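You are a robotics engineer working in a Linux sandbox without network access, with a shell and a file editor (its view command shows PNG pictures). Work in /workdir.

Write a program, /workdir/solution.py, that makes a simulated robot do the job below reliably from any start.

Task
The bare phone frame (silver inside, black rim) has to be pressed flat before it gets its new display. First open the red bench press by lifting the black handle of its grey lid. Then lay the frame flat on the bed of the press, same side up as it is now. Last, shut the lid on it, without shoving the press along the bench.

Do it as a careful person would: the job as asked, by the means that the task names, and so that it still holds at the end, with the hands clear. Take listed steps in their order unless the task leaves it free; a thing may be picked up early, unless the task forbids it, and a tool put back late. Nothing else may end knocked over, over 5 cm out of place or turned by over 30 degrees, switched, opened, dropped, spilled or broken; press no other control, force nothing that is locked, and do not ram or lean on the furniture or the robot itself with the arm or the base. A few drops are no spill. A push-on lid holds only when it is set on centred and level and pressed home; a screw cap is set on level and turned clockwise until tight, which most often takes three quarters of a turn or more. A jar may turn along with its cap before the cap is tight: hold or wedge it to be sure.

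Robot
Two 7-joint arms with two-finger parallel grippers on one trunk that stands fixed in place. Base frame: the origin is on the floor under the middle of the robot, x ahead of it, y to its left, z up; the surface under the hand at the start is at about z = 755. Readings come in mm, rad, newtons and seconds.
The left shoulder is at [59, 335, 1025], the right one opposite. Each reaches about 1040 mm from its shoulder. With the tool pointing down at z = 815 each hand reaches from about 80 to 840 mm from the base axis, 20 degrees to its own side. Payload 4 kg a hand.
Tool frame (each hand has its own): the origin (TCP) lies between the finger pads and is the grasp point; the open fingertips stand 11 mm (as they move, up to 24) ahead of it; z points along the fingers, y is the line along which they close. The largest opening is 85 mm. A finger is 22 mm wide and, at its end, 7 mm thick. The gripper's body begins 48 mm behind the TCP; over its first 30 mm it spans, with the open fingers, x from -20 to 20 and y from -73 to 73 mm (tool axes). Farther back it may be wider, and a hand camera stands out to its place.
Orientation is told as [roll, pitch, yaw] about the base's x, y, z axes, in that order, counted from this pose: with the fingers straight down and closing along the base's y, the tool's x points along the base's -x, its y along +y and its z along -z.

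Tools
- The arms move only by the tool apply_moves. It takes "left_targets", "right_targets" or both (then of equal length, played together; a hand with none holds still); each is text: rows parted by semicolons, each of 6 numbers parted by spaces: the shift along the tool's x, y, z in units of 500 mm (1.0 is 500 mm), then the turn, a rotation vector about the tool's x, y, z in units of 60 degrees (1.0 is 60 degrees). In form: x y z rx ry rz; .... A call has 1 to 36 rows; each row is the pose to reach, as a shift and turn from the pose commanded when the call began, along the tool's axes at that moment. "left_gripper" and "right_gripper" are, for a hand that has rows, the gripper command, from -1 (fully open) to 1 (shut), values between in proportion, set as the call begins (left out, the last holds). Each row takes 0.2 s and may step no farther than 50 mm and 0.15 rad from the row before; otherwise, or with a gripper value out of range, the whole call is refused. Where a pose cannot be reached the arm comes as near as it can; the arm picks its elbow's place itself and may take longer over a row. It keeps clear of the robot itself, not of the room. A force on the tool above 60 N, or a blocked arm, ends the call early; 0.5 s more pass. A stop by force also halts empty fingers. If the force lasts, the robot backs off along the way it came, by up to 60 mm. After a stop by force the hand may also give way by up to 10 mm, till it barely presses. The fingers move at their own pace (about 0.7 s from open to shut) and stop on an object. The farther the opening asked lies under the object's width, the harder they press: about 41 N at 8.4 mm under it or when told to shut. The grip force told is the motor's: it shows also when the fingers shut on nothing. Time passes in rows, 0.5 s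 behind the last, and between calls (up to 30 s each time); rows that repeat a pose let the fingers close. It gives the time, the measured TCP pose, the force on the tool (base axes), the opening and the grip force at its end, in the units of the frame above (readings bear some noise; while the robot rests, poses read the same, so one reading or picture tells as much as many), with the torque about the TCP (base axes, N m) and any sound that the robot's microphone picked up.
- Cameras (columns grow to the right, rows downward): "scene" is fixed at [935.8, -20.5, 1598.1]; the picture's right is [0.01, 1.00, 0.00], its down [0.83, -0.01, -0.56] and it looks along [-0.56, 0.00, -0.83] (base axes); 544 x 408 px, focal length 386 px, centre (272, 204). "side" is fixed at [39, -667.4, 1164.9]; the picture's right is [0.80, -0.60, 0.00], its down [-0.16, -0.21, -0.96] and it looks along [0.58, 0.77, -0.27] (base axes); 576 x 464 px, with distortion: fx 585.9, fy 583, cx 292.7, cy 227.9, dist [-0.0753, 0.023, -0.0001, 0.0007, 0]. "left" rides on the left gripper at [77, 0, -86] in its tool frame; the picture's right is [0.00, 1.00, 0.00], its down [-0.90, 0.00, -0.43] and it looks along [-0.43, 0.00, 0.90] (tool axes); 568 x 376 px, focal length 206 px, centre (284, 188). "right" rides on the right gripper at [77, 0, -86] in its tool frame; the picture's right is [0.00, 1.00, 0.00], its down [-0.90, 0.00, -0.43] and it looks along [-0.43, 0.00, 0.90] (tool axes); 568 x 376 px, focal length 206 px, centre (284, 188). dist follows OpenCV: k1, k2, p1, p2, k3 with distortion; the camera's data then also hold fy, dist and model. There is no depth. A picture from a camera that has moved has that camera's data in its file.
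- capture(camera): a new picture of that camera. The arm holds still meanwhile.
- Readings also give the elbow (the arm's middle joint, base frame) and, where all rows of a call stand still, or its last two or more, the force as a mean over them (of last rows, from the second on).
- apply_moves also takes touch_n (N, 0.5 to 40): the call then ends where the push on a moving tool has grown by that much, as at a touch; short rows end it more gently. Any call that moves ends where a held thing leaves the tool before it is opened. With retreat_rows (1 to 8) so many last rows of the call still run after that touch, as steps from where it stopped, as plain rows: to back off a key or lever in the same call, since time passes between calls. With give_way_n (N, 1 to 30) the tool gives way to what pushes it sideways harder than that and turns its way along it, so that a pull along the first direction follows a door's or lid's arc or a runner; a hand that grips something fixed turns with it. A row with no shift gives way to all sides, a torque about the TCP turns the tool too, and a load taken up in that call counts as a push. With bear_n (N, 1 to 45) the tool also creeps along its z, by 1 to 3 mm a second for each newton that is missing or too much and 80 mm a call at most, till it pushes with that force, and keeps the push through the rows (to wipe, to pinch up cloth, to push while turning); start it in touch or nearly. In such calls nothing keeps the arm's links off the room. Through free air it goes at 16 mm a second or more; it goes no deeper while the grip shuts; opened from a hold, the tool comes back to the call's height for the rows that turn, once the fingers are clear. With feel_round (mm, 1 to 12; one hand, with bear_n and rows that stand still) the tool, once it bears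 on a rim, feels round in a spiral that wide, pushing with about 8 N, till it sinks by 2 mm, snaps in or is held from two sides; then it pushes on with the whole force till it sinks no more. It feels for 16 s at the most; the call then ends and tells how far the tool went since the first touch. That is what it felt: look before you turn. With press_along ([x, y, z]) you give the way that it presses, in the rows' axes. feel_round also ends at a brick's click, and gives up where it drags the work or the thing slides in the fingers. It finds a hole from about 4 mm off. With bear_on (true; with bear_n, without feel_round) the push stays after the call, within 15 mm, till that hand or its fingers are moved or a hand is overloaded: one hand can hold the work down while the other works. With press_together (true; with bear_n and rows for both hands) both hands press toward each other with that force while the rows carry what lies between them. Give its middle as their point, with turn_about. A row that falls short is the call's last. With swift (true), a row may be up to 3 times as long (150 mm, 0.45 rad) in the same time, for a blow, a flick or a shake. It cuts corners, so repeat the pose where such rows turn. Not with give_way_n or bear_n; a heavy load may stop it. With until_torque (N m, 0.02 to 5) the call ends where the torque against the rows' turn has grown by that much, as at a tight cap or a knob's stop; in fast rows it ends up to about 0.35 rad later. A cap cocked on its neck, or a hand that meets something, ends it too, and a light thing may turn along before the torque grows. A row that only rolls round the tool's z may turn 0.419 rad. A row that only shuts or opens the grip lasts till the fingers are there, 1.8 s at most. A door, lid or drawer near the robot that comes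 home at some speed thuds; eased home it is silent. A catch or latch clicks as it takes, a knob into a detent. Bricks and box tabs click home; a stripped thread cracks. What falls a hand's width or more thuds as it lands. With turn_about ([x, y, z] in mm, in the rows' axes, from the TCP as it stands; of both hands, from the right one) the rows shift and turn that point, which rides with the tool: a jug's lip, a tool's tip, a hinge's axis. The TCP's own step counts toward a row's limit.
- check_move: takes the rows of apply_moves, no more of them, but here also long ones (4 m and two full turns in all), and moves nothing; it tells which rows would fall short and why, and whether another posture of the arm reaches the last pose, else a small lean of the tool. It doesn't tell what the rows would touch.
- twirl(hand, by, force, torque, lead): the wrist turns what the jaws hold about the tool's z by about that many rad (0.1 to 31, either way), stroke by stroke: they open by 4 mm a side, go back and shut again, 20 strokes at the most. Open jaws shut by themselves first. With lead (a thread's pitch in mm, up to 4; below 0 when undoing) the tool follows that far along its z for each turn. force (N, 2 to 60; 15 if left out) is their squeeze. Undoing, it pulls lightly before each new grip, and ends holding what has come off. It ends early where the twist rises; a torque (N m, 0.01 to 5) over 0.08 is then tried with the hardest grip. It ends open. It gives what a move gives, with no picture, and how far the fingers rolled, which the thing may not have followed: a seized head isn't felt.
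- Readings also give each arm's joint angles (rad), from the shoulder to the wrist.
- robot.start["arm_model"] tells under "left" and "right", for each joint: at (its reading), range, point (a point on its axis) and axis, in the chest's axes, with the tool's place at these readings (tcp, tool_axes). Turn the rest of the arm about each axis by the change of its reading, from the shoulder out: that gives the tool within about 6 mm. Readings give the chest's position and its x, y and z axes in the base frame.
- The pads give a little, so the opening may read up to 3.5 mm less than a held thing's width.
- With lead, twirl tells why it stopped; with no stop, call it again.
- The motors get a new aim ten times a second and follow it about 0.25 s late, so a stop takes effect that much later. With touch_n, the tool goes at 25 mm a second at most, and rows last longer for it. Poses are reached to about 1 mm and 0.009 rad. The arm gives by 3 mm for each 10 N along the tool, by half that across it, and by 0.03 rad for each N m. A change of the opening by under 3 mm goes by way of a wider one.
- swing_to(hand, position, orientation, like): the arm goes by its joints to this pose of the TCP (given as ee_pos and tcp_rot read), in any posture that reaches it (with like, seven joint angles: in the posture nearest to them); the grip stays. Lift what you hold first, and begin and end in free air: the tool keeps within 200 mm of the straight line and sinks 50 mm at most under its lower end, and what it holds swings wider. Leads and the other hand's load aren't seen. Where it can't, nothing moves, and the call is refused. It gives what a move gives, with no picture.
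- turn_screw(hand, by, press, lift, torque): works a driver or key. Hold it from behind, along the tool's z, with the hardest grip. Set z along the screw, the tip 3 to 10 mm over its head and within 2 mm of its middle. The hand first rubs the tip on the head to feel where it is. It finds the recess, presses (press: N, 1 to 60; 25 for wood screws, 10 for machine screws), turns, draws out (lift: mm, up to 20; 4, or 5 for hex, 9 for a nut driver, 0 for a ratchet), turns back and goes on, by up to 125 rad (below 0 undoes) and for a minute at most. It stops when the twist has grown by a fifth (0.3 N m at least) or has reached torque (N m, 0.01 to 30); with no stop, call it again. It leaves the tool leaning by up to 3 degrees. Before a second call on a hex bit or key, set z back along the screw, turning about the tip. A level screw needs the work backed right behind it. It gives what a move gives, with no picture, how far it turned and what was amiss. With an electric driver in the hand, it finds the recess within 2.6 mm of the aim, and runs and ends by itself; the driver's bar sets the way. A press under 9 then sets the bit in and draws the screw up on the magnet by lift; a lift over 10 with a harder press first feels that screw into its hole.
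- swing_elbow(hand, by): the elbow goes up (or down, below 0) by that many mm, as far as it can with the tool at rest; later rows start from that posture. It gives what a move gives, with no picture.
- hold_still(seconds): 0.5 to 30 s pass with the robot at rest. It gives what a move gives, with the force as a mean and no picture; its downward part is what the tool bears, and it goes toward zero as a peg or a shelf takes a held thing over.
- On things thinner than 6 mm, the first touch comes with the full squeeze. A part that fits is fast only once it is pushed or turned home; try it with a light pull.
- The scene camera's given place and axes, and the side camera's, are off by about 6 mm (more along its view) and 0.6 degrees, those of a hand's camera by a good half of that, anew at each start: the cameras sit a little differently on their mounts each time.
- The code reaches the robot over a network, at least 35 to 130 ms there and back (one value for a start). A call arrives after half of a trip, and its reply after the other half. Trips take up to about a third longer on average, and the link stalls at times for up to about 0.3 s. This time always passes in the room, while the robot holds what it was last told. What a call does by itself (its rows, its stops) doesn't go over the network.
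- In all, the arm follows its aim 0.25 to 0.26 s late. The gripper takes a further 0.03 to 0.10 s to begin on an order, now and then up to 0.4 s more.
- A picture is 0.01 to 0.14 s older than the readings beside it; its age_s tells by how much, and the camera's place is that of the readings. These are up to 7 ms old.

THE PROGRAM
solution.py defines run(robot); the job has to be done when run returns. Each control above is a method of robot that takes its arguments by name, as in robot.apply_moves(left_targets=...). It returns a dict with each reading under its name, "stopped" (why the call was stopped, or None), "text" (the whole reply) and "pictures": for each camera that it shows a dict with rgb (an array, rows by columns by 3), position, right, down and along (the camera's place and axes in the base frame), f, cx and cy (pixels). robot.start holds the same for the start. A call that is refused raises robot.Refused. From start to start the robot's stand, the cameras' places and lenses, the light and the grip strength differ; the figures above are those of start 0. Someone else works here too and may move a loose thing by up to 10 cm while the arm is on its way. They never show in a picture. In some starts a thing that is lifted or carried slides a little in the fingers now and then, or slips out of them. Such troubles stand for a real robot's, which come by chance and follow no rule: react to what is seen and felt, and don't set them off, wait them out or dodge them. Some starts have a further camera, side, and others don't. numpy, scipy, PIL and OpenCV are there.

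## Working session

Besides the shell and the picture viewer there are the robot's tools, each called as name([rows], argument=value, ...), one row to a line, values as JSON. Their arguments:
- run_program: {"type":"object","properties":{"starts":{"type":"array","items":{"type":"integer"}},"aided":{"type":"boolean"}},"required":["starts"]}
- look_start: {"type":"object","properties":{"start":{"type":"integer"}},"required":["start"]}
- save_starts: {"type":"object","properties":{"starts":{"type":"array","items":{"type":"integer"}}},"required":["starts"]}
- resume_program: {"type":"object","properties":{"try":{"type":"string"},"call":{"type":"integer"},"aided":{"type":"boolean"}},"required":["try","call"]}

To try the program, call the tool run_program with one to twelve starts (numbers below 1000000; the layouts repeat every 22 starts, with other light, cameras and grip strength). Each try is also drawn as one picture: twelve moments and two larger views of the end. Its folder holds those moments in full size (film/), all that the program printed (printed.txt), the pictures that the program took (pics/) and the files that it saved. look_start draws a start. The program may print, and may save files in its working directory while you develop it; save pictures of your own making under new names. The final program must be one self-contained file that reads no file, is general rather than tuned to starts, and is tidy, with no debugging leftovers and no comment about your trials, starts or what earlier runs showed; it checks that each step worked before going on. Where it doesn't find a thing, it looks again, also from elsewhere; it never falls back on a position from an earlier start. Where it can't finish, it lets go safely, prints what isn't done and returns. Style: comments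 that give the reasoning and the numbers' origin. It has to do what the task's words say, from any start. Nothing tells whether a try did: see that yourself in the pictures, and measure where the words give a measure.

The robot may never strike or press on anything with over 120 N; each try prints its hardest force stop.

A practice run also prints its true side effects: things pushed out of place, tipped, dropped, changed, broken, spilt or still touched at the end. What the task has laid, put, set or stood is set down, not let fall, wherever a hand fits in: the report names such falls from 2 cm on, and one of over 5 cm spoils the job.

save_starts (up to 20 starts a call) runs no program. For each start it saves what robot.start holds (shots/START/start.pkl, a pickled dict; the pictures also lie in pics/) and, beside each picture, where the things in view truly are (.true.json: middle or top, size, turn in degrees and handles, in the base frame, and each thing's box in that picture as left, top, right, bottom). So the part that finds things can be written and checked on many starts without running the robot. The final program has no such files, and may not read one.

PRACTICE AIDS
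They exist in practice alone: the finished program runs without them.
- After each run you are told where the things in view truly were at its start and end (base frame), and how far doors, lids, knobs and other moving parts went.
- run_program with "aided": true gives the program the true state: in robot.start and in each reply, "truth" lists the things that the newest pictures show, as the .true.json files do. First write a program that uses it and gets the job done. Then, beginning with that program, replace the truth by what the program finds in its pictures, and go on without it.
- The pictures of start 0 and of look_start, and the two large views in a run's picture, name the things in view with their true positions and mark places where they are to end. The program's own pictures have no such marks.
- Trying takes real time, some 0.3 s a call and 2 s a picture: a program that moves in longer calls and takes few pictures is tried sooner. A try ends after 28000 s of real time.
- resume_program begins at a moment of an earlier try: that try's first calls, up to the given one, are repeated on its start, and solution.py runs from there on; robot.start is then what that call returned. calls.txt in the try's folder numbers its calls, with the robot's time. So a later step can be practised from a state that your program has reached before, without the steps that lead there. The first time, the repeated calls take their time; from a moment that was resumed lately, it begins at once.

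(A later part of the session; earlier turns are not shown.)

```bash
cd /workdir; cat solution.py
```

```text
"""Open the bench press, lay the phone frame on its bed and shut the lid on it.

The left hand does the work, and its camera does the looking: it comes close enough to place
things to about a millimetre, by matching models of their edges. Each step looks, does what the
look calls for and looks again, so a slip or a moved thing only costs another round.

Lengths are in mm, angles in degrees and forces in N.
"""
from collections import namedtuple

import cv2
import numpy as np
from scipy.ndimage import map_coordinates
from scipy.spatial.transform import Rotation

X, Y, Z = np.eye(3)


class Trouble(Exception):
    """A step that cannot be finished; the text says why."""


# ------------------------------------------------------------------------------ geometry

class Pose:
    """A place and an orientation; a @ b is b, told in the axes of a."""

    def __init__(self, p=(0, 0, 0), R=np.eye(3)):
        self.p, self.R = np.array(p, float), R

    def __matmul__(self, other):
        return Pose(self.at(other.p), self.R @ other.R)

    def at(self, points):
        return np.asarray(points) @ self.R.T + self.p

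    def inverse(self):
        return Pose(-self.p @ self.R, self.R.T)

    def moved(self, by):
        """The same orientation, shifted in the outer axes."""
        return Pose(self.p + by, self.R)

    @property
    def yaw(self):
        return np.degrees(np.arctan2(self.R[1, 0], self.R[0, 0]))

    @property
    def roll(self):
        """The slope of its y axis."""
        return np.degrees(np.arcsin(self.R[2, 1]))

    @property
    def tilt(self):
        return np.degrees(np.arccos(np.clip(self.R[2, 2], -1, 1)))

    @property
    def rotvec(self):
        return Rotation.from_matrix(self.R).as_rotvec(degrees=True)


def turn(axis, degrees=1.0):
    return Pose(R=Rotation.from_rotvec(np.multiply(axis, degrees), degrees=True).as_matrix())


def shift(x, y, z):
    return Pose((x, y, z))


def distance(a, b):
    return np.linalg.norm(a.p - b.p)


def unit(vector):
    return vector / np.linalg.norm(vector)


# -------------------------------------------------------------- the things and the gripper
# Sizes were measured in close pictures of the things themselves. No place is assumed.

BENCH_Z = 755           # from the robot's description; only a first guess for the search

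# Axes of the press: origin in the middle of the hinge, x from the handle's side to the
# back, y along the hinge, z up. The lid turns about y.
HINGE_HEIGHT = 37       # over the bench
BED = shift(-53.5, 0, -18)                   # middle of the dark mat, which is 85 x 179
HANDLE = shift(-82, 0, 37.5)                 # middle of its bar, with the lid level
HANDLE_RADIUS = 5
# Boxes round the lid and round its handle: middle and half size.
LID_BOXES = (((-46, 0, -3), (50, 87, 8)), ((-82, 0, 24), (5, 42, 19)))
LID_EMPTY, LID_OPEN = -4.3, 110              # resting on the bare bed; at its back stop

# Axes of the phone frame: origin in the middle of its top, x towards its black end piece.
FRAME_LENGTH, FRAME_WIDTH, FRAME_HEIGHT = 154, 70, 6
PLATE_MIDDLE = -6       # the silver plate runs from x = -69.8 to 57.8

FINGER_WIDTH, FINGER_THICKNESS, FULL_OPENING = 22, 7, 85     # from the robot's description


def tips_ahead(opening):
    """How far the fingertips stand ahead of the TCP: 11 open, 24 shut, on 57.5 mm links."""
    return np.sqrt(57.5 ** 2 - (opening / 2 - 5.5) ** 2) - 33


# An edge model has a row for each sample: point (3), direction (3), channel, radius and
# whether it rides on the lid. Seen from above, the channel is higher left of the direction.
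WHITE, RED, BRIGHT = 0, 1, 2


def edge(start, end, channel, z=0, spacing=8, radius=0, on_lid=False):
    start, end = np.append(start, z), np.append(end, z)
    length = np.linalg.norm(end - start)
    count = max(1, round(length / spacing))
    return np.array([[*(start + (end - start) * (k + 0.5) / count), *((end - start) / length),
                      channel, radius, on_lid] for k in range(count)])


def outline(corners, channel, closed=True, **options):
    ends = corners[1:] + corners[:1] if closed else corners[1:]
    return np.vstack([edge(a, b, channel, **options) for a, b in zip(corners, ends)])


def box(x0, x1, y0, y1):
    return [(x0, y0), (x1, y0), (x1, y1), (x0, y1)]


def frame_details():
    """Rails with ten teeth each, the plate's ends, a cross rib, two slots and a label."""
    parts = [edge((-69.8, 28), (-69.8, 7), WHITE, spacing=4),
             edge((-69.8, -5), (-69.8, -28), WHITE, spacing=4),
             edge((57.8, -28), (57.8, 26), WHITE, spacing=6),
             edge((-34.6, 27), (-34.6, -25), WHITE), edge((-33, -25), (-33, 27), WHITE),
             edge((52.6, 8), (52.6, 15), WHITE, spacing=3),
             edge((52.6, -9), (52.6, 1), WHITE, spacing=3),
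             outline(box(63.3, 69.1, 8.3, 20), WHITE, spacing=3)]
    for tooth in -57.7 + 12.4 * np.arange(10):
        for x, y in ((tooth, 34.9), (tooth - 6.2, 33)):
            parts += [edge((x - 1, -y), (x + 1, -y), WHITE), edge((x + 1, y), (x - 1, y), WHITE)]
    return np.vstack(parts)


FRAME_PLATE = outline(box(-69.8, 57.8, -33.5, 33.5), WHITE)
FRAME_DETAILS = frame_details()
PRESS_BASE = outline([(-15, 99.7), (-102.6, 99.7), (-102.6, -99.7), (-15, -99.7)], RED,
                     closed=False, z=-21)
PRESS_MAT = outline(box(-96, -11, -89.6, 89.6)[::-1], RED, z=-18)
PRESS_LID = outline([(4, -86.4), (4, 86.4), (-95, 86.4), (-95, 63), (-23.3, 63), (-23.3, 46.7),
                     (-95, 46.7), (-95, -46.7), (-23.3, -46.7), (-23.3, -63), (-95, -63),
                     (-95, -86.4)], WHITE, z=5, on_lid=True)
PRESS_HANDLE = outline([(HANDLE.p[0], -28), (HANDLE.p[0], 28)], BRIGHT, z=HANDLE.p[2],
                       spacing=5, radius=HANDLE_RADIUS, on_lid=True)


def press_edges(lid):
    """What shows of the press from above with its lid at this angle."""
    return np.vstack([PRESS_BASE, PRESS_HANDLE] + [PRESS_LID] * int(lid < 40)
                     + [PRESS_MAT] * int(lid > 80))


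def placed(edges, pose, lid=0):
    """The samples' points and directions in the base frame."""
    swung, on_lid = pose @ turn(Y, lid), edges[:, 8:] > 0
    return (np.where(on_lid, swung.at(edges[:, :3]), pose.at(edges[:, :3])),
            np.where(on_lid, edges[:, 3:6] @ swung.R.T, edges[:, 3:6] @ pose.R.T))


# -------------------------------------------------------------------------------- vision

class View:
    """One picture from the hand's camera, with the hand's pose and opening at that time."""

    def __init__(self, picture, mount, tool, opening):
        axes = np.column_stack([picture["right"], picture["down"], picture["along"]])
        self.told = Pose(picture["position"], Rotation.from_matrix(axes).as_matrix())
        self.mount, self.tool, self.opening = mount, tool, opening
        self.focal = np.array([picture["f"], picture.get("fy", picture["f"])])
        self.centre = np.array([picture["cx"], picture["cy"]]) - 0.5    # counted in array indices
        self.dist = picture.get("dist")
        self.cover = None       # the pose of a phone frame that hides what lies under it
        rgb = cv2.GaussianBlur(np.float32(picture["rgb"]), (0, 0), 0.7)
        red, green, white = rgb[..., 0], rgb[..., 1], rgb.min(axis=2)
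        self.size = np.array(red.shape[::-1])
        # Plain values place an edge without bias; logarithms make contrast the same in any light.
        self.plain = [white, red - green, green]
        self.log = [np.log(white + 10), np.log((red + 10) / (green + 10)), np.log(green + 10)]

    def project(self, points, mount=None):
        """The points' pixels, and the pixels that one mm covers there."""
        local = (self.told @ (mount or self.mount)).inverse().at(points)
        depth = np.maximum(local[..., 2], 1)
        x, y = np.clip(local[..., 0] / depth, -2, 2), np.clip(local[..., 1] / depth, -2, 2)
        if self.dist is not None:
            k1, k2, p1, p2, k3 = self.dist
            r2 = np.minimum(x * x + y * y, 1)
            gain = 1 + r2 * (k1 + r2 * (k2 + r2 * k3))
            x, y = (x * gain + 2 * p1 * x * y + p2 * (r2 + 2 * x * x),
                    y * gain + 2 * p2 * x * y + p1 * (r2 + 2 * y * y))
        return np.stack([x, y], axis=-1) * self.focal + self.centre, self.focal[0] / depth

    def shows(self, points):
        """Which points lie in the picture, and not behind the gripper or the covering frame."""
        def crossing(pose, axis, level):
            """Whether and where the lines of sight cross a plane, told in the pose's axes."""
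            eye, ends = pose.inverse().at(self.told.p), pose.inverse().at(points)
            part = (level - eye[axis]) / (ends[:, axis] - eye[axis] + 1e-9)
            return (part > 0) & (part < 1), (eye + part[:, None] * (ends - eye)).T

        pixels = self.project(points)[0]
        seen = np.all((pixels > 3) & (pixels < self.size - 4), axis=1)
        # The gripper is taken as three slices, each with a margin of a few mm round it.
        for level in (-FINGER_WIDTH / 2, 0, FINGER_WIDTH / 2 + 3):
            crosses, (_, y, z) = crossing(self.tool, 0, level)
            out, back = abs(y) - self.opening / 2, tips_ahead(self.opening) - z
            finger = (back > -2) & (out > -1.5) & (out < FINGER_THICKNESS + 4)
            links = (back > 33) & (out > 30 - back) & (out < 45)
            palm = (z < -40) & (abs(y) < 80)
            seen &= ~(crosses & (finger | links | palm))
        if self.cover:
            crosses, (x, y, _) = crossing(self.cover, 2, 0)
            seen &= ~(crosses & (abs(x) < FRAME_LENGTH / 2 + 4) & (abs(y) < FRAME_WIDTH / 2 + 4))
        return seen

    def tint(self, points):
        """How far the colour at most of the points is from grey (0.1 is a tenth)."""
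        spots = self.project(points)[0].T[::-1]
        white, red, green = (map_coordinates(channel, spots, order=1, mode="nearest")
                             for channel in self.log)
        return np.median(np.maximum(abs(red), green - white))

    def trace(self, edges, pose, lid):
        """Where the samples should show, and the way in which their channel should rise."""
        points, directions = placed(edges, pose, lid)
        pixels, scale = self.project(points)
        ahead = self.project(points + directions)[0] - pixels
        normals = ahead[:, ::-1] * [1, -1] / (np.linalg.norm(ahead, axis=1)[:, None] + 1e-9)
        return pixels + normals * (edges[:, 7] * scale)[:, None], normals, self.shows(points)

    @staticmethod
    def profiles(channels, edges, pixels, normals, offsets):
        """Each sample's channel, read across its edge."""
        spots = pixels[:, None] + normals[:, None] * np.asarray(offsets)[:, None]
        values = [map_coordinates(channel, [spots[..., 1], spots[..., 0]], order=1, mode="nearest")
                  for channel in channels]
        return np.choose(edges[:, 6:7].astype(int), values)

    def contrast(self, edges, pose, lid=0):
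        """For each sample that shows, the rise of its channel across it (0.1 is a tenth)."""
        pixels, normals, seen = self.trace(edges, pose, lid)
        low, high = self.profiles(self.log, edges, pixels, normals, [-1.25, 1.25]).T
        return np.where(seen, high - low, 0)

    def find(self, edges, pose, lid, reach):
        """The steepest rise within reach (pixels) of each sample: where, and whether it is one."""
        pixels, normals, seen = self.trace(edges, pose, lid)
        offsets = np.arange(-reach - 0.75, reach + 0.76, 0.25)
        values = self.profiles(self.plain, edges, pixels, normals, offsets)
        rises, offsets = values[:, 6:] - values[:, :-6], offsets[3:-3]
        best = np.argmax(rises * (1 - 0.4 * (offsets / reach) ** 2), axis=1)
        # A rise of 5 grey levels stands clear of the grain that is left after the blur.
        found = seen & (abs(offsets[best]) < reach) & (rises.max(axis=1) > 5)
        return pixels + normals * offsets[best][:, None], normals, found, seen


def sweep(view, edges, around, span, heights, slope=Pose(), lid=0, turned=180):
    """The three poses within span of a place at which the edges show best, the best first.

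    The view is laid out on the planes of the model, so that one pass of array shifts scores
    every place at once. Each sample counts up to a contrast of 0.4 and no more: a whole
    outline then beats a few strong edges. Steps of 4 mm and 5 degrees suit the fit's reach.
    """
    cell, margin = 4, 36        # 36 cells hold the press, which reaches 143 mm from its origin
    count = 2 * round(span / cell) + 1
    steps = cell * (np.arange(count + 2 * margin) - count // 2 - margin)
    grid = np.stack(np.broadcast_arrays(around[0] + steps[:, None], around[1] + steps, 0), axis=-1)
    edges = edges[edges[:, 7] == 0][::2]
    points, directions = placed(edges, slope, lid)
    across = 4.5 * np.cross(Z, directions)
    layers = list(zip(edges[:, 6].astype(int), 10 * np.round(points[:, 2] / 10)))
    best, where = np.zeros((count, count), np.float32), np.zeros((count, count, 2))
    for height in heights:
        plans = {}
        for channel, z in set(layers):
            pixels, scale = view.project(grid + (height + z) * Z)
            blurred = cv2.GaussianBlur(view.log[channel], (0, 0), 0.4 * cell * np.median(scale))
            plans[channel, z] = cv2.remap(blurred, np.float32(pixels), None, cv2.INTER_LINEAR,
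                                          borderMode=cv2.BORDER_REPLICATE)
        for yaw in range(-turned, turned, 5):
            highs, lows = (np.rint(turn(Z, yaw).at(points + side) / cell).astype(int) + margin
                           for side in (across, -across))
            score = sum(np.clip(plans[layer][a:a + count, b:b + count]
                                - plans[layer][c:c + count, d:d + count], -0.4, 0.4)
                        for layer, (a, b, _), (c, d, _) in zip(layers, highs, lows))
            where[score > best] = height, yaw
            best = np.maximum(best, score)
    peaks = np.argwhere(best == cv2.dilate(best, np.ones((15, 15))))
    return [Pose(grid[i + margin, j + margin] + where[i, j, 0] * Z) @ turn(Z, where[i, j, 1])
            @ slope for i, j in sorted(peaks, key=lambda peak: -best[tuple(peak)])[:3]]


Fit = namedtuple("Fit", "pose lid mount quality")

# How far a fit may stray: shifts along and turns about the thing's own axes; 0 holds it.
SLOPE_HELD = (20, 20, 20, 0, 0, 10)
ON_ITS_PLANE = (20, 20, 0, 0, 0, 10)
ANY_WAY = (20, 20, 20, 5, 5, 10)
MOUNT_ERROR = (3, 3, 3, 0.35, 0.35, 0.35)    # from the robot's description


def fit(views, edges, pose, slack, lid=0, reaches=(8, 5, 3, 2, 1.5), calibrate=False):
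    """Draw the model onto the edges in the views, seeking them ever nearer.

    The lid's angle is fitted along where the model has a lid, and with calibrate so is the
    error of the camera's mount. The quality is the share of the samples in sight that lie on
    an edge; it is taken for both directions of edges, and the worse counts, because a model
< truncated lines 315-620 >
...nd and rolls between the pads, so the hand need not turn with the lid. It
        leans just enough to keep the knuckles off it: 20 degrees forward, then 20 back.
        """
        lean = np.interp(lid, (LID_EMPTY, LID_OPEN), (-20, 20))
        bar = Pose((self.press @ turn(Y, lid) @ HANDLE).p, self.press.R)
        return bar @ turn(Y, lean) @ aim(90) @ shift(0, 0, -8)

    def lead_lid(self, begin, end, step, **options):
        """Lead the held handle along its arc, by step degrees to a row."""
        angles = np.linspace(begin, end, int(abs(end - begin) / step) + 2)
        poses = [self.on_handle(angle) for angle in angles]
        return self.hand.play(poses[1:], start=poses[0], **options)

    def swing_lid(self, end):
        """Take the handle, lead the lid to one end of its way and let go."""
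        hand, grasp = self.hand, self.on_handle(self.lid)
        self.travel(grasp @ shift(0, 0, -30), HANDLE_OPENING)
        hand.approach(grasp)
        self.holding = "lid"
        # 4.3 under the bar's width gives some 20 N: firm, yet the bar can roll.
        hand.grip(2 * HANDLE_RADIUS - 4.3)
        if hand.opening < 2 * HANDLE_RADIUS - 2.5:
            raise Trouble("the fingers missed the handle")
        # Ease the lid off and ease it home, until its stop or the frame takes it. The touch
        # stays far below the 30 N or so that would slide the press.
        first, last = np.clip([self.lid, end], 7, LID_OPEN - 10)
        if not (self.lead_lid(self.lid, first, 1) and self.lead_lid(first, last, 4)):
            raise Trouble("the lid did not follow")
        self.lead_lid(last, end, 0.5, touch_n=6)
        self.let_go()

    def open_lid(self):
        """True if a look shows the lid open; if not, open it."""
        if not self.press:
            self.find_press()
        self.see_press()
        if self.lid > LID_OPEN - 8:
            return True
        self.swing_lid(LID_OPEN)
        return False

    def shut_lid(self):
        """True if a look shows the lid shut on the frame; if it is open, shut it."""
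        self.see_press()
        # On the flat frame the lid lies level. On the bare bed it sinks 4.3 degrees lower;
        # then the frame has been moved away meanwhile and must be fetched again.
        if self.lid < LID_EMPTY + 1.3:
            self.repeat(self.lay_frame, *FRAME_TRIES)
        elif self.lid < 2:
            return True
        self.swing_lid(LID_EMPTY)
        return False

    # ---- the frame

    def frame_in(self, view, near, span=SEARCH_SPAN):
        """The frame in a view: where it is thought to be, flat nearby, or leaning; or None."""
        # It may lie on the bench or on something as high as the press. The fit mends an error
        # of some 7 in height and 10 degrees in slope, hence the steps between the guesses.
        heights = self.bench + FRAME_HEIGHT + np.array([0, 13, 26, 39])

        def guesses():
            yield near
            yield from sweep(view, FRAME_PLATE, near.p, span, [near.p[2], *heights])
            for slope in (turn(X, 18), turn(X, 36), turn(Y, 15)):
                for height in heights[1:]:
                    yield from sweep(view, FRAME_PLATE, near.p, span, [height], slope)[:2]

        seen = best_of((fit_frame(view, guess) for guess in guesses()), CERTAIN)
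        return seen.pose if seen.quality > TRUSTED and seen.pose.p[2] > self.bench - 15 else None

    def find_frame(self):
        """Look closely where the frame last was, or else where a wide view shows it."""
        def places():
            yield self.frame
            for wide in self.wide_views():
                yield self.frame_in(wide, shift(*WORK_AREA, self.bench), WORK_SPAN)

        for place in filter(None, places()):
            # From 110 away the frame fills half the picture, and still shows if it has moved.
            tool = looking_at(place.p, aim(90, 35), 110)
            while self.room(tool) < 15:
                tool = tool.moved(10 * Z)
            seen = self.frame_in(self.look_from(tool), place)
            if seen:
                if self.frame and has_moved(self.frame, seen):
                    self.misses = 0
                self.frame = seen
                return
        raise Trouble("the frame was not found")

    def pinch(self):
        """How to hold the frame across its width, in its own axes; None if there is no way.

        Leaning the hand along the frame keeps both fingertips level, brings the wrist nearer
        to the shoulder and has the camera look straight down on what it holds. After a miss
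        the fingers try another spot, two of their widths along.
        """
        if abs(self.frame.roll) > STEEPEST_ROLL:
            return None
        # Of the two ways to lean, take the one towards the left shoulder.
        heading = 0 if (self.frame.yaw - 45) % 360 < 180 else 180
        for along in (0, -45, 45)[self.misses:]:
            for lean in (35, 25, 45, 15):
                pinch = turn(Z, heading) @ shift(along, 0, -FRAME_HEIGHT) @ aim(0, lean)
                tools = [fingertips(self.frame @ shift(0, 0, height) @ pinch, PINCH_OPENING)
                         for height in (0, 15, 40)]
                reached = distance(within_reach(tools[1]), tools[1]) == 0
                if reached and min(map(self.room, tools)) > LEAST_ROOM:
                    return pinch
        return None

    def pick_up(self, pinch):
        """Grip the frame, looking at it twice more on the way down."""
        hand = self.hand

        def tool(height):
            return fingertips(self.frame @ shift(0, 0, height) @ pinch, PINCH_OPENING)

        self.misses += 1        # until the pinch has worked
        for height in (50, 15):
            hand.approach(within_reach(tool(height)), opening=PINCH_OPENING)
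            seen = self.frame_in(hand.look(), self.frame)
            if not seen or has_moved(self.frame, seen):
                raise Trouble("the frame has moved")
            self.frame = seen
        hand.approach(tool(12))
        # Feel for the surface under the frame. Beside a rolled frame, the outer corner of the
        # lower finger meets it early, and closing takes that corner away from it.
        hand.move(tool(-5), step=2, touch_n=3)
        rise = np.tan(np.radians(abs(self.frame.roll)))
        gap = (PINCH_OPENING - FRAME_WIDTH) / 2
        height = (hand.pose.p - tool(0).p) @ self.frame.R[:, 2] - gap * rise
        if height > 3 + FINGER_THICKNESS * rise:
            raise Trouble("the fingers landed on something beside the frame")
        # The fingertips advance as they close; they are to end just off that surface.
        advance = tips_ahead(FRAME_WIDTH - 2) - tips_ahead(PINCH_OPENING)
        hand.move(tool(height + 0.8) @ shift(0, 0, -advance))
        self.holding, self.laid = "frame", False
        hand.grip(0)
        self.in_hand = hand.pose.inverse() @ self.frame
        if not self.still_held():
            raise Trouble("the fingers missed the frame")
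        self.misses = self.setbacks = 0

    def still_held(self):
        return abs(self.hand.opening - FRAME_WIDTH) < 4

    def carry(self, *places, **options):
        """Take the held frame through these poses, and see how it then lies in the fingers."""
        hand = self.hand
        tools = [within_reach(place @ self.in_hand.inverse()) for place in places]
        arrived = hand.move(*tools, **options)
        self.frame = hand.pose @ self.in_hand
        if not arrived or not self.still_held():
            raise Trouble("the frame slipped out or met something")
        seen = self.frame_in(hand.look(), self.frame)
        if not seen:
            raise Trouble("the frame does not show in the fingers")
        self.frame, self.in_hand = seen, hand.pose.inverse() @ seen

    def bring_to_bed(self):
        """Carry the frame low, round the open lid, so that a slip leaves it unhurt and face up."""
        def place(x, y, underside):
            end = 90 if self.in_hand.R[0, 0] < 0 else -90       # the hand is to lean to the left
            return self.press @ shift(x, y, underside + FRAME_HEIGHT) @ turn(Z, end)

        self.carry(self.frame.moved(8 * Z), step=5)
        x, y, z = self.press.inverse().at(self.frame.p)
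        # 5 over the hinge clears the body of the press and the small things on a bench; 12 over
        # the bed clears its edge even if the frame hangs a few degrees askew.
        height, low = max(z - FRAME_HEIGHT, 5), BED.p[2] + 12
        way = [self.frame.moved((height + FRAME_HEIGHT - z) * Z), place(x, y, height)]
        if x > BED.p[0] + 10:
            # Pass on the right, with 30 between the lid and the leaning hand: a brush would
            # tip the lid shut. Until then keep 150 behind the hinge, as the handle reaches back
            # 70 and the knuckles 73 forward. Tall things may stand farther out, so the bend
            # begins no more than 100 before that.
            way.append(place(min(x, 250), y, height))
            y = min(y, -190)
            while self.room(place(20, y, low) @ self.in_hand.inverse()) < 30:
                y -= 5
            way.append(place(min(x, 150), y, height))
        self.carry(*way, place(SET_DOWN, y, low), step=20)
        self.carry(place(SET_DOWN, 0, low), step=15, touch_n=8)
        self.hand.approach(place(SET_DOWN, 0, low - 6) @ self.in_hand.inverse())
        self.laid = self.still_held()
        self.let_go()

    def drag(self):
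        """Slide a frame that cannot be pinched to a better place, under the shut fingertips."""
        hand, frame = self.hand, self.frame
        to_shoulder = unit((SHOULDER - frame.p) * [1, 1, 0])
        heading, off_middle = np.degrees(np.arctan2(to_shoulder[1], to_shoulder[0])), 15
        if abs(frame.roll) > 12:
            # It leans on something. Pressed at its upper edge it tips level, and slides onto that.
            way = 55 * np.sign(frame.roll) * frame.R[:, 1]
            heading, off_middle = 45 + (frame.yaw - 45) % 180, 22
        elif self.misses and self.setbacks < 6:
            # It lies close between things. Lengthwise, away from the press, it pushes none of them.
            way = max(60 * frame.R[:, 0], -60 * frame.R[:, 0],
                      key=lambda way: distance(frame.moved(way), self.press))
        elif self.misses or np.linalg.norm(frame.p - SHOULDER) < ARM_REACH:
            # The lid or a long thing is in the fingers' way. A short slide pushes nothing far.
            way = -25 * self.press.R[:, 0]
        else:
            way = 50 * to_shoulder
        spot = Pose(frame.p + off_middle * unit(way))
        way = np.linalg.norm(way) * unit(way * [1, 1, 0])
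        for heading in (heading, 90, 45):
            tool = fingertips(spot @ aim(heading, 30), 0)
            if min(self.room(tool), self.room(tool.moved(way))) > LEAST_ROOM:
                break
        else:
            raise Trouble("the frame lies too near the lid")
        self.misses = 0
        self.travel(tool.moved(20 * Z), 0)
        if hand.move(tool.moved(-25 * Z), step=3, touch_n=4):
            raise Trouble("the fingertips did not meet the frame")
        hand.move(hand.pose.moved(way), step=3, bear_n=4, press_along=list(-Z @ hand.pose.R))
        self.frame = frame.moved(way)

    def push_home(self, frame):
        """Push the frame, told in the bed's axes, to the bed's middle with two fingers set apart.

        That also squares it. The fingertips run at half the frame's height, since the arm
        keeps its height to about 2.
        """
        bed, opening = self.press @ BED, 60
        end = shift(-(FRAME_WIDTH + FINGER_WIDTH) / 2, frame.p[1], FRAME_HEIGHT / 2)
        # Begin 8 before the frame, and farther where it lies askew.
        begin = end.moved((frame.p[0] - 8 - 45 * abs(frame.R[0, 0])) * X)
        begin, end = (bed @ place @ aim(0) @ shift(0, 0, -tips_ahead(opening))
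                      for place in (begin, end))
        self.travel(begin, opening)
        self.hand.move(end, step=3, touch_n=6)
        self.hand.move(self.hand.pose.moved(-5 * bed.R[:, 0]))
        self.frame = bed @ Pose((0, *frame.p[1:]), frame.R)

    def lay_frame(self):
        """True if a look shows the frame in its place; if not, do the thing that it needs next."""
        if not self.open_lid():
            return False
        self.find_frame()
        frame = (self.press @ BED).inverse() @ self.frame
        (x, y, z), askew = frame.p, abs(frame.yaw % 180 - 90)
        # The bed has 7 to spare across the frame and 12 along it; half of that may be used.
        in_line = (abs(z - FRAME_HEIGHT) < 6 and frame.tilt < 5
                   and -45 < x < 7 and abs(y) < 6 and askew < 12)
        pinch = None if in_line and self.laid else self.pinch()
        if pinch:
            self.pick_up(pinch)
            self.bring_to_bed()
        elif not in_line:
            self.drag()
        elif x < -3 or askew > 2:
            self.push_home(frame)
        else:
            return True
        return False

    # ---- the whole

    def let_go(self):
        """Put down whatever is held, open the fingers just enough and draw back."""
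        hand = self.hand
        if self.holding == "frame":
            if self.still_held():
                hand.move(hand.pose.moved((self.bench - hand.pose.p[2]) * Z), step=5, touch_n=3)
                self.frame = hand.pose @ self.in_hand
            if hand.opening > FRAME_WIDTH / 2:
                hand.grip(min(hand.opening + 7, FULL_OPENING))
        elif self.holding == "lid":
            hand.grip(HANDLE_OPENING)
            hand.move(hand.pose @ shift(0, 0, -30), step=10)
        self.holding = None

    def repeat(self, step, rounds, patience):
        """Do a step until it reports success. After trouble, let go and begin it anew."""
        self.setbacks = 0
        for _ in range(rounds):
            try:
                if step():
                    return
            except (Trouble, self.robot.Refused) as trouble:
                self.let_go()
                self.setbacks += 1
                if self.setbacks >= patience:
                    raise Trouble(trouble)
        raise Trouble("it did not come right")


def run(robot):
    job = Job(robot)
    steps = [("open the lid", job.open_lid, *LID_TRIES),
             ("lay the frame on the bed", job.lay_frame, *FRAME_TRIES),
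             ("shut the lid on the frame", job.shut_lid, *LID_TRIES)]
    # The right hand waits in front of its own shoulder, out of the left one's way.
    Hand(robot, "right").move(shift(380, -420, 1100) @ DOWN)
    while steps:
        try:
            job.repeat(*steps[0][1:])
        except Trouble as why:
            print(f"Not done: {', '.join(step[0] for step in steps)} ({why}).")
            break
        steps.pop(0)
    # Done or not, the hand is empty by now; it ends well over everything.
    job.hand.move(within_reach(job.hand.pose.moved(80 * Z)))
```

```bash
cd /workdir; sed -n 314,621p solution.py
```

```text
    an edge; it is taken for both directions of edges, and the worse counts, because a model
    that has slid along its length still matches all its long edges.
    """
    slack = np.r_[slack, 5 * edges[:, 8].max(), np.multiply(MOUNT_ERROR, calibrate)]
    free, told_mount = slack > 0, views[0].mount

    def state(values):
        change = np.zeros(len(slack))
        change[free] = values * slack[free]
        return (pose @ Pose(change[:3]) @ turn(change[3:6]), lid + change[6],
                told_mount @ Pose(change[7:10]) @ turn(change[10:]))

    def misses(values, targets):
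        new_pose, new_lid, mount = state(values)
        points, result = placed(edges, new_pose, new_lid)[0], []
        for view, (spots, normals, found, _) in zip(views, targets):
            pixels, scale = view.project(points, mount)
            miss = np.sum((pixels - spots) * normals, axis=1) + edges[:, 7] * scale
            result.append(np.where(found, miss, 0))
        return np.array(result)

    values, each = np.zeros(free.sum()), np.eye(free.sum())
    for reach in np.repeat(reaches, 3):
        targets = [view.find(edges, *state(values)[:2], reach) for view in views]
        miss = misses(values, targets).ravel()
        slopes = np.array([(misses(values + 0.01 * row, targets).ravel() - miss) / 0.01
                           for row in each])
        step = 0 * values
        for _ in range(5):
            # Far misses are mostly other edges, and count less. The whole slack costs as much
            # as one sample that is off by 0.3 pixels, which is their scatter.
            weighted = slopes / (1 + (4 * (miss + step @ slopes) / reach) ** 2)
            step = -np.linalg.solve(weighted @ slopes.T + 0.3 ** 2 * each,
                                    weighted @ miss + 0.3 ** 2 * values)
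        values = values + step
        for view in views:
            view.mount = state(values)[2]
    seen = np.array([target[3] for target in targets])
    hit = np.array([target[2] for target in targets]) & (abs(misses(values, targets)) < 0.8)
    lengthwise = abs(edges[:, 3]) > 0.5
    # Less than 0.4 of the model in sight proves little.
    quality = min(hit[:, group].sum() / max(seen[:, group].sum(), 0.4 * group.sum())
                  for group in (lengthwise, ~lengthwise))
    return Fit(*state(values), quality)


def best_of(fits, enough=1.0):
    """The first fit that is good enough, or else the best one."""
    tried = []
    for result in fits:
        tried.append(result)
        if result.quality >= enough:
            break
    return max(tried, key=lambda result: result.quality)


def fit_frame(view, guess):
    """Fit the plate, then the details. Only they tell which way round the frame is.

    A rough guess can lead the fit to a false slope, so it is also tried with its slope held.
    """
    plates = [fit([view], FRAME_PLATE, guess, slack, reaches=(8, 5, 3)).pose
              for slack in (SLOPE_HELD, ANY_WAY)]
    plates += [plate @ shift(2 * PLATE_MIDDLE, 0, 0) @ turn(Z, 180) for plate in plates]
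    seen = best_of(fit([view], FRAME_DETAILS, plate, ANY_WAY, reaches=(3, 2, 1.5))
                   for plate in plates)
    # A rough surface has edges everywhere and fits any model; the plate is told by its grey.
    grey = view.tint(seen.pose.at(np.outer(np.arange(-65, 55, 5), X))) < 0.25
    return seen._replace(quality=seen.quality * grey)


def lid_angle(view, press):
    """The angle at which the handle's bar shows best as a dark stripe."""
    angles = np.arange(LID_EMPTY - 1, LID_OPEN + 3, 0.5)
    return angles[np.argmax([np.clip(view.contrast(PRESS_HANDLE, press, angle), -0.5, 0.5).sum()
                             for angle in angles])]


# ------------------------------------------------------------------------------ the hand

DOWN = Pose(R=np.diag([-1.0, 1.0, -1.0]))    # the tool at roll, pitch and yaw 0
SHOULDER = np.array([59, 335, 1025])         # the left one, from the robot's description
WRIST = shift(0, 0, -310)                    # from the arm's model
ARM_REACH = 722         # shoulder to wrist; the arm's model gives 735 with a straight elbow


def aim(heading, lean=0):
    """Fingers down and closing across the heading; the hand leans along it, camera uppermost."""
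    return turn(Z, heading) @ turn(Y, lean) @ DOWN


def fingertips(place, opening):
    """The tool pose that has the lower corners of its leaning fingertips at this pose."""
    return place @ shift(FINGER_WIDTH / 2, 0, -tips_ahead(opening))


def within_reach(pose):
    """The pose, drawn level towards the shoulder as far as the arm needs."""
    arm = (pose @ WRIST).p - SHOULDER
    allowed = np.sqrt(max(ARM_REACH ** 2 - arm[2] ** 2, 0))
    return pose.moved(arm * [1, 1, 0] * min(allowed / np.hypot(*arm[:2]) - 1, 0))


def looking_at(place, orientation, away):
    """What lies on the tool's axis shows near the middle of the picture, clear of the fingers."""
    return within_reach(Pose(place, orientation.R) @ shift(0, 0, -away))


def hand_points():
    """Points all through the open hand: fingers, knuckles, body, wrist and camera.

    The sizes follow the robot's description, and its pictures where that gives none.
    """
    backs = (-12, 10, 45, 78, 90, 200)
    half_x, half_y = (11, 11, 15, 20, 42, 45), (47, 52, 71, 71, 45, 45)
    body = [(x * np.interp(back, backs, half_x), y * np.interp(back, backs, half_y), -back)
            for back in range(-12, 200, 8) for x in np.linspace(-1, 1, 7)
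            for y in np.linspace(-1, 1, 13) if back < 90 or x * x + y * y < 1.2]
    camera = [(x, y, z) for x in (60, 80, 100) for y in range(-45, 46, 15) for z in (-75, -100)]
    return np.array(body + camera)


HAND_POINTS = hand_points()


class Hand:
    """One arm, moved by poses in the base frame."""

    def __init__(self, robot, side):
        self.robot, self.side, self.reply = robot, side, robot.start
        self.mount = Pose()     # how far the camera sits from where it is said to

    @property
    def pose(self):
        turned = Rotation.from_euler("xyz", self.reply[self.side + "_tcp_rot"]).as_matrix()
        return Pose(self.reply[self.side + "_ee_pos"], turned) @ DOWN

    @property
    def opening(self):
        return self.reply[self.side + "_width"]

    def play(self, poses, opening=None, start=None, **options):
        """Go through the poses, one to a row; False if a stop or the arm's reach cut that short.

        Rows count from the measured pose, which takes out the arm's standing error. Under a
        load the arm gives way; then start tells the pose that it was last sent to. No load
        here makes it give by 12, so a larger miss means that it fell short.
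        """
        start = start or self.pose
        if opening is not None:
            options[self.side + "_gripper"] = 1 - 2 * opening / FULL_OPENING
        for first in range(0, len(poses), 36):
            batch = poses[first:first + 36]
            steps = [start.inverse() @ pose for pose in batch]
            options[self.side + "_targets"] = "; ".join(
                " ".join(f"{value:.6f}" for value in (*step.p / 500, *step.rotvec / 60))
                for step in steps)
            self.reply = self.robot.apply_moves(**options)
            start = batch[-1]
            if self.reply["stopped"] or distance(self.pose, start) > 12:
                return False
        return True

    def move(self, *targets, step=40, **options):
        """Straight lines through the targets, in rows of at most step mm and 7 degrees."""
        poses, last = [], self.pose
        for target in targets:
            turning = (last.inverse() @ target).rotvec
            count = int(max(distance(last, target) / step, np.linalg.norm(turning) / 7)) + 1
            poses += [last.moved((target.p - last.p) * part) @ turn(turning, part)
                      for part in np.arange(1, count + 1) / count]
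            last = target
        return self.play(poses, **options)

    def approach(self, target, **options):
        """Move close to things: slowly, and stopping at 8 N, well above the force's noise."""
        if not self.move(target, step=10, touch_n=8, **options):
            raise Trouble("the hand met something in its way")

    def travel(self, target, level, opening):
        """Up to a level that clears what lies between, across, and down to the target."""
        up, over = (within_reach(pose.moved(max(level - pose.p[2], 0) * Z))
                    for pose in (self.pose, target))
        risen = distance(self.pose, up) < 5 or self.move(up)
        if not (risen and self.move(over, opening=opening)):
            raise Trouble("the arm was stopped on its way")
        if distance(over, target) > 1:
            self.approach(target)

    def grip(self, opening):
        # Four rows outlast the fingers' delay and travel.
        self.play([self.pose] * 4, opening)

    def look(self):
        picture = self.robot.capture(camera=self.side)["pictures"][self.side]
        return View(picture, self.mount, self.pose, self.opening)


# ------------------------------------------------------------------------------- the job

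WORK_AREA, WORK_SPAN = (580, 0), 400         # the stretch of bench that the arms can reach
LOOKOUTS = ((540, 120), (480, -100), (620, 20), (400, 200))      # spread over it
SEARCH_SPAN = 130       # a thing may have been moved by 100 since it was last seen
TRUSTED, CERTAIN = 0.5, 0.65                 # qualities of a fit; chance gives about 0.4

HANDLE_OPENING = 28     # 9 to spare on each side of the bar; a finger still fits under it
PINCH_OPENING = 80      # 5 to spare on each side of the frame
LEAST_ROOM = 4          # between hand and lid: the errors of the arm and of the fit together
STEEPEST_ROLL = 25      # beyond it the bench keeps the lower finger from the frame's side
SET_DOWN = BED.p[0] - 25                     # nearer the hinge, the knuckles would meet the lid

# Rounds of a step, and troubles in a row, before it is given up. The lid needs two rounds and
# the frame three; each slip, missed pinch or slide of the frame takes one more.
LID_TRIES, FRAME_TRIES = (6, 3), (40, 12)


def has_moved(before, after):
    """Whether two sightings differ by more than the errors of a fit: 12 mm or 12 degrees."""
    return distance(before, after) > 12 or abs((before.inverse() @ after).yaw) > 12


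class Job:
    def __init__(self, robot):
        self.robot, self.hand = robot, Hand(robot, "left")
        self.press, self.lid = None, LID_EMPTY      # as last seen
        self.frame = None                           # as last seen or let go
        self.holding = None                         # "lid" or "frame"
        self.in_hand = None                         # the held frame, in the tool's axes
        self.laid = False                           # whether the hand set it on the bed
        self.misses = 0                             # failed pinches of it where it now lies
        self.setbacks = 0                           # troubles since the work last got further

    @property
    def bench(self):
        return self.press.p[2] - HINGE_HEIGHT if self.press else BENCH_Z

    def travel(self, tool, opening):
        # The open lid stands 130 over the bench; this leaves the fingertips 25 over that.
        self.hand.travel(tool, self.bench + 180, opening)

    def look_from(self, tool):
        self.travel(tool, FULL_OPENING)
        return self.hand.look()

    def wide_views(self):
        """Pictures from one lookout after another, well over anything that stands on a bench."""
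        for x, y in LOOKOUTS:
            # At a lean of 25 degrees the camera looks straight down.
            yield self.look_from(shift(x, y, self.bench + 330) @ aim(90, 25))

    def room(self, tool):
        """The least distance from the open hand to the lid and its handle."""
        points = (self.press @ turn(Y, self.lid)).inverse().at(tool.at(HAND_POINTS))
        return min(np.linalg.norm(np.maximum(abs(points - middle) - half, 0), axis=1).min()
                   for middle, half in LID_BOXES)

    # ---- the press

    def press_in(self, view, near, lids, span=SEARCH_SPAN, slack=SLOPE_HELD):
        """The press in a view, where it is thought to be or else around there; or None."""
        def fits():
            for lid in lids:
                yield fit([view], press_edges(lid), near, slack, lid)
            for lid in lids:
                # Its outline is much the same from behind; but it stands to be worked from here.
                for guess in sweep(view, press_edges(lid), near.p, span, [near.p[2]], lid=lid,
                                   turned=60):
                    yield fit([view], press_edges(lid), guess, slack, lid)

        seen = best_of(fits(), CERTAIN)
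        return seen if seen.quality > TRUSTED else None

    def find_press(self):
        """Look from afar, then from three sides. That also tells how the hand's camera sits."""
        middle = shift(*WORK_AREA, BENCH_Z + HINGE_HEIGHT)
        for wide in self.wide_views():
            views, seen = [wide], self.press_in(wide, middle, [LID_EMPTY], WORK_SPAN)
            for orientation in (aim(0), aim(90), aim(90, 40)):
                if seen:
                    views.append(self.look_from(looking_at(seen.pose.at(BED.p), orientation, 165)))
                    seen = self.press_in(views[-1], seen.pose, [LID_EMPTY])
            if seen:
                seen = fit(views, press_edges(LID_EMPTY), seen.pose, SLOPE_HELD, LID_EMPTY,
                           calibrate=True)
                if seen.quality > CERTAIN:
                    self.press, self.hand.mount = seen.pose, seen.mount
                    return
        raise Trouble("the press was not found")

    def see_press(self):
        """Look from over the hinge, where the handle shows at every angle of the lid."""
        for spot in ((-20, 0, 0), (-70, 0, 0), (-20, 50, 0), (-40, -40, 60)):
            view = self.look_from(looking_at(self.press.at(spot), self.press @ aim(90, 20), 170))
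            view.cover = self.frame
            lids = [lid_angle(view, self.press), self.lid]
            seen = self.press_in(view, self.press, lids, slack=ON_ITS_PLANE)
            if seen:
                moved = has_moved(self.press, seen.pose)
                self.press, self.lid = seen.pose, seen.lid
                if not moved:           # else it was seen from the side: look again
                    return
        raise Trouble("the press was lost from sight")

    def on_handle(self, lid):
        """The tool with its fingers round the handle's bar and the lid at this angle.

        The bar is round and rolls between the pads, so the hand need not turn with the lid. It
        leans just enough to keep the knuckles off it: 20 degrees forward, then 20 back.
```

```bash
cd /workdir; ls runs/018_start41; cut -c1-220 runs/018_start41/calls.txt
```

```text
calls.txt
film
film.png
pics
printed.txt
solution.py
1 2.6 s apply_moves
2 6.0 s apply_moves
3 6.0 s capture
4 10.2 s apply_moves
5 10.2 s capture
6 13.5 s apply_moves
7 13.6 s capture
8 15.6 s apply_moves
9 17.6 s apply_moves
10 17.7 s capture
11 19.0 s apply_moves
12 20.2 s apply_moves
13 20.2 s capture
14 22.3 s apply_moves
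15 25.9 s apply_moves
16 27.6 s apply_moves
17 29.2 s apply_moves
18 32.2 s apply_moves
19 37.5 s apply_moves
20 42.3 s apply_moves
21 44.3 s apply_moves
22 45.4 s apply_moves
23 46.4 s apply_moves
24 48.1 s apply_moves
25 48.2 s capture
26 49.5 s apply_moves
27 49.5 s capture
28 51.7 s apply_moves
29 51.8 s capture
30 56.1 s apply_moves
31 58.6 s apply_moves
32 58.7 s capture
33 62.4 s apply_moves
34 62.4 s capture
35 64.7 s apply_moves
36 64.7 s capture
37 66.0 s apply_moves
38 68.2 s apply_moves
39 69.0 s apply_moves
40 70.7 s apply_moves
41 71.7 s apply_moves
42 71.8 s capture
43 78.1 s apply_moves
44 79.4 s apply_moves
45 81.7 s apply_moves
46 81.8 s capture
47 84.2 s apply_moves
48 86.6 s apply_moves
49 86.6 s capture
50 92.0 s apply_moves
51 92.0 s capture
52 94.2 s apply_moves
53 94.2 s capture
54 95.3 s apply_moves
55 97.6 s apply_moves
56 98.4 s apply_moves
57 100.1 s apply_moves
58 101.1 s apply_moves
59 101.1 s capture
60 103.4 s apply_moves
61 105.4 s apply_moves
62 108.3 s apply_moves
63 108.3 s capture
64 111.6 s apply_moves
65 113.8 s apply_moves
66 113.8 s capture
67 118.5 s apply_moves
68 118.6 s capture
69 120.7 s apply_moves
70 120.7 s capture
71 121.7 s apply_moves
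72 124.1 s apply_moves
73 124.8 s apply_moves
74 126.6 s apply_moves
75 127.5 s apply_moves
76 127.6 s capture
77 130.7 s apply_moves
78 130.7 s capture
79 141.3 s apply_moves
80 141.3 s capture
81 142.6 s apply_moves
82 143.8 s apply_moves
83 145.4 s apply_moves
84 146.9 s apply_moves
85 148.3 s apply_moves
86 148.3 s capture
87 150.2 s apply_moves
88 153.3 s apply_moves
89 153.4 s capture
90 154.7 s apply_moves
91 158.0 s apply_moves
92 164.9 s apply_moves
93 167.7 s apply_moves
94 168.5 s apply_moves
95 169.8 s apply_moves
96 173.3 s apply_moves
97 173.4 s capture
98 175.2 s apply_moves
99 177.8 s apply_moves
100 177.9 s capture
101 179.2 s apply_moves
102 180.5 s apply_moves
103 180.5 s capture
104 182.6 s apply_moves
105 184.7 s apply_moves
106 186.5 s apply_moves
107 188.1 s apply_moves
108 190.5 s apply_moves
109 195.8 s apply_moves
110 200.7 s apply_moves
111 202.2 s apply_moves
112 203.6 s apply_moves
113 204.7 s apply_moves
114 206.3 s apply_moves
115 206.4 s capture
116 208.2 s apply_moves
```

View /workdir/runs/018_start41/film.png

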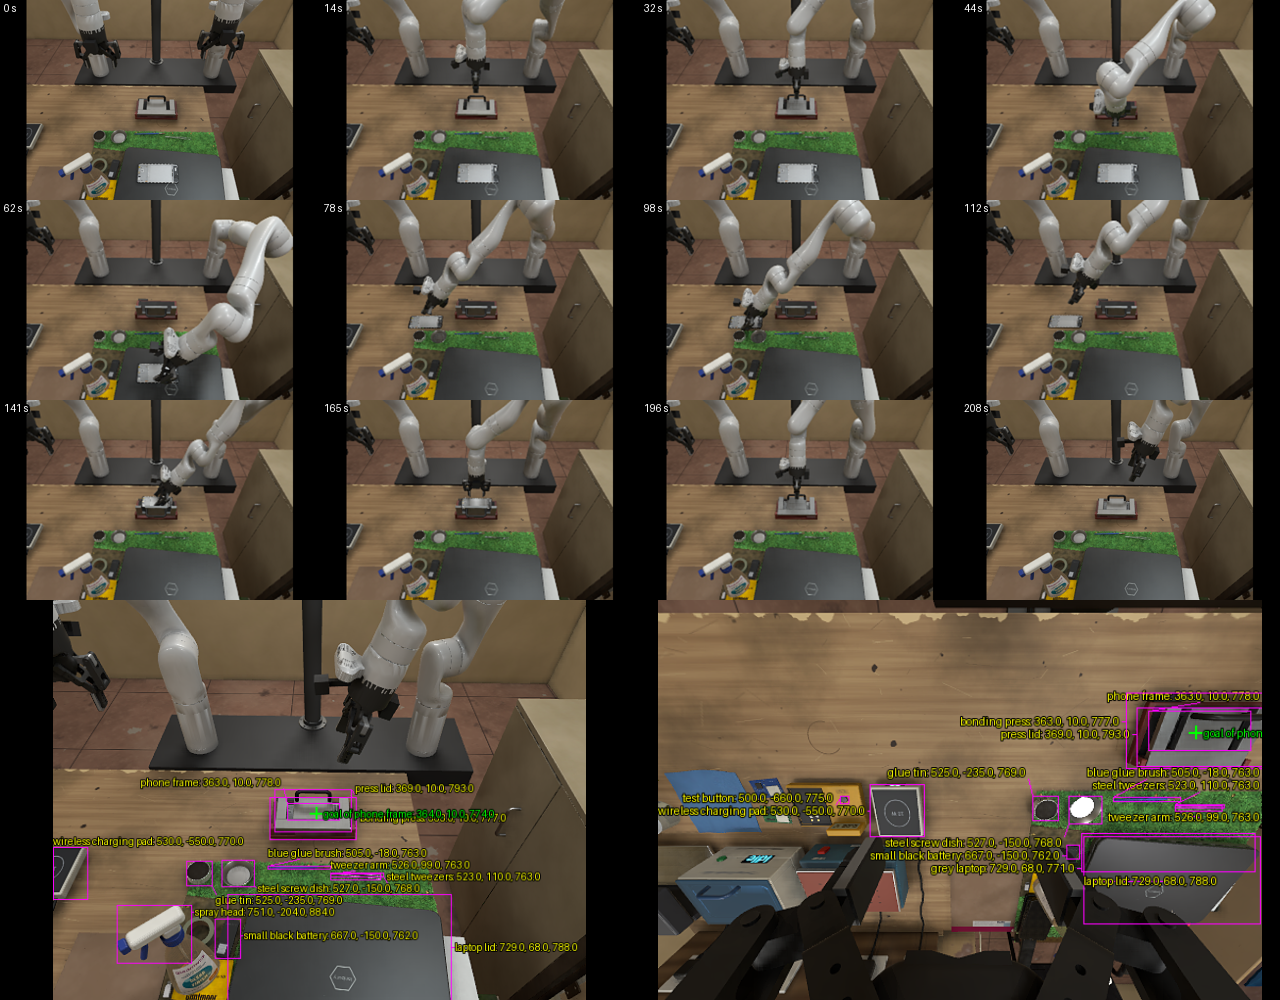

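```bash
cd /workdir; for s in 40 41 43 45 46 47; do echo "== $s"; awk '{printf "%s", ($4=="capture"?"C":"m")} END{print ""}' runs/018_start$s/calls.txt; ls runs/018_start$s/pics | grep -v json | tr '\n' ' '; echo; done
```

```text
== 40
mmCmCmCmmCmmCmmmmmmmmmmmCmCmCmmCmCmCmmmmmCmCmCmmmmmCmmCmmmmmmmCmmCmmCmmmmmmmmmmmCm
000_left.png 000_right.png 000_scene.png 000_side.png 004_left.png 006_left.png 009_left.png 012_left.png 016_left.png 032_left.png 034_left.png 037_left.png 041_left.png 043_left.png 046_left.png 053_left.png 056_left.png 059_left.png 066_left.png 070_left.png 080_left.png 083_left.png 087_left.png 102_left.png 
== 41
mmCmCmCmmCmmCmmmmmmmmmmmCmCmCmmCmCmCmmmmmCmmmCmmCmCmCmmmmmCmmmCmmCmCmCmmmmmCmCmCmmmmmCmmCmmmmmmmCmmCmmCmmmmmmmmmmmCm
000_left.png 000_right.png 000_scene.png 000_side.png 004_left.png 006_left.png 009_left.png 012_left.png 016_left.png 032_left.png 035_left.png 037_left.png 041_left.png 044_left.png 046_left.png 053_left.png 058_left.png 062_left.png 065_left.png 067_left.png 074_left.png 079_left.png 083_left.png 086_left.png 088_left.png 095_left.png 097_left.png 100_left.png 106_left.png 110_left.png 119_left.png 123_left.png 126_left.png 141_left.png 
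== 43
mmCmCmCmmCmmCmmmmmmmmmmmCmCmCmmCmCmCmmmmmCmmmCmmCmCmCmmmmmCmCmCmmmmmCmmCmmmmmmmCmmCmmCmmmmmmmmmmmCm
000_left.png 000_right.png 000_scene.png 000_side.png 004_left.png 006_left.png 009_left.png 012_left.png 016_left.png 032_left.png 035_left.png 037_left.png 041_left.png 044_left.png 046_left.png 053_left.png 058_left.png 062_left.png 064_left.png 067_left.png 074_left.png 077_left.png 080_left.png 087_left.png 090_left.png 100_left.png 104_left.png 107_left.png 122_left.png 
== 45
mmCmCmCmmCmmCmmmmmmmmmmmCmCmCmmCmCmCmmmmmCmmmCmmCmCmCmmmmmCmmmCmmCmCmCmmmmmCmCmCmmmmmCmmCmmmmmmmCmmCmmCmmmmmmmmmmmCm
000_left.png 000_right.png 000_scene.png 000_side.png 004_left.png 006_left.png 009_left.png 012_left.png 016_left.png 032_left.png 035_left.png 037_left.png 041_left.png 044_left.png 046_left.png 053_left.png 058_left.png 062_left.png 065_left.png 067_left.png 074_left.png 079_left.png 083_left.png 086_left.png 088_left.png 095_left.png 098_left.png 101_left.png 107_left.png 111_left.png 121_left.png 125_left.png 128_left.png 142_left.png 
== 46
mmCmmCmCmmCmmCmmmmmmmmmmmCmCmCmmCmCmCmmmmmCmCmCmmmmmCmmCmmmmmmmCmmCmmCmmmmmmmmmmmCm
000_left.png 000_right.png 000_scene.png 000_side.png 004_left.png 008_left.png 010_left.png 014_left.png 017_left.png 033_left.png 036_left.png 038_left.png 042_left.png 045_left.png 047_left.png 054_left.png 057_left.png 060_left.png 067_left.png 071_left.png 081_left.png 084_left.png 088_left.png 103_left.png 
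== 47
mmCmCmCmmCmmCmmmmmmmmmmmCmCmCmmCmCmCmmmmmCmCmmmCmmCmCmCmmmmmCmCmCmmmmmCmmCmmmmmmmCmmCmmCmmmmmmmmmmmCm
000_left.png 000_right.png 000_scene.png 000_side.png 004_left.png 006_left.png 009_left.png 012_left.png 016_left.png 032_left.png 035_left.png 037_left.png 041_left.png 044_left.png 046_left.png 053_left.png 056_left.png 061_left.png 065_left.png 067_left.png 070_left.png 077_left.png 079_left.png 082_left.png 089_left.png 092_left.png 102_left.png 106_left.png 109_left.png 124_left.png 
```

```bash
cd /workdir; cat > dev/sheet18.py <<'E'
import glob,sys
from PIL import Image, ImageDraw
run=sys.argv[1]
ds=sorted(glob.glob(f'runs/{run}_start*'))
W,H=284,188
cols=4
n=len(ds)
sheet=Image.new('RGB',(W*cols,H*((2*n+cols-1)//cols)))
for k,d in enumerate(ds):
    p=sorted(glob.glob(d+'/pics/*_left.png'))
    for j,f in enumerate((p[-3],p[-1])):
        im=Image.open(f).convert('RGB').crop((100,60,468,304)).resize((W,H))
        ImageDraw.Draw(im).text((3,3),d.split('_')[-1]+' '+f.split('/')[-1][:3],fill=(255,255,0))
        i=2*k+j
        sheet.paste(im,(W*(i%cols),H*(i//cols)))
sheet.save(f'/tmp/sheet_{run}.png')
E
python3 dev/sheet18.py 018
python3 - <<'E'
from PIL import Image, ImageDraw
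L=[(41,'058'),(41,'079'),(43,'058'),(45,'058'),(45,'079'),(47,'061')]
s=Image.new('RGB',(568*2,376*3))
for i,(st,n) in enumerate(L):
    im=Image.open(f'/workdir/runs/018_start{st}/pics/{n}_left.png').convert('RGB')
    ImageDraw.Draw(im).text((3,3),f'{st} {n}',fill=(255,255,0))
    s.paste(im,(568*(i%2),376*(i//2)))
s.save('/tmp/slips18.png')
E
```

```text
(no output)
```

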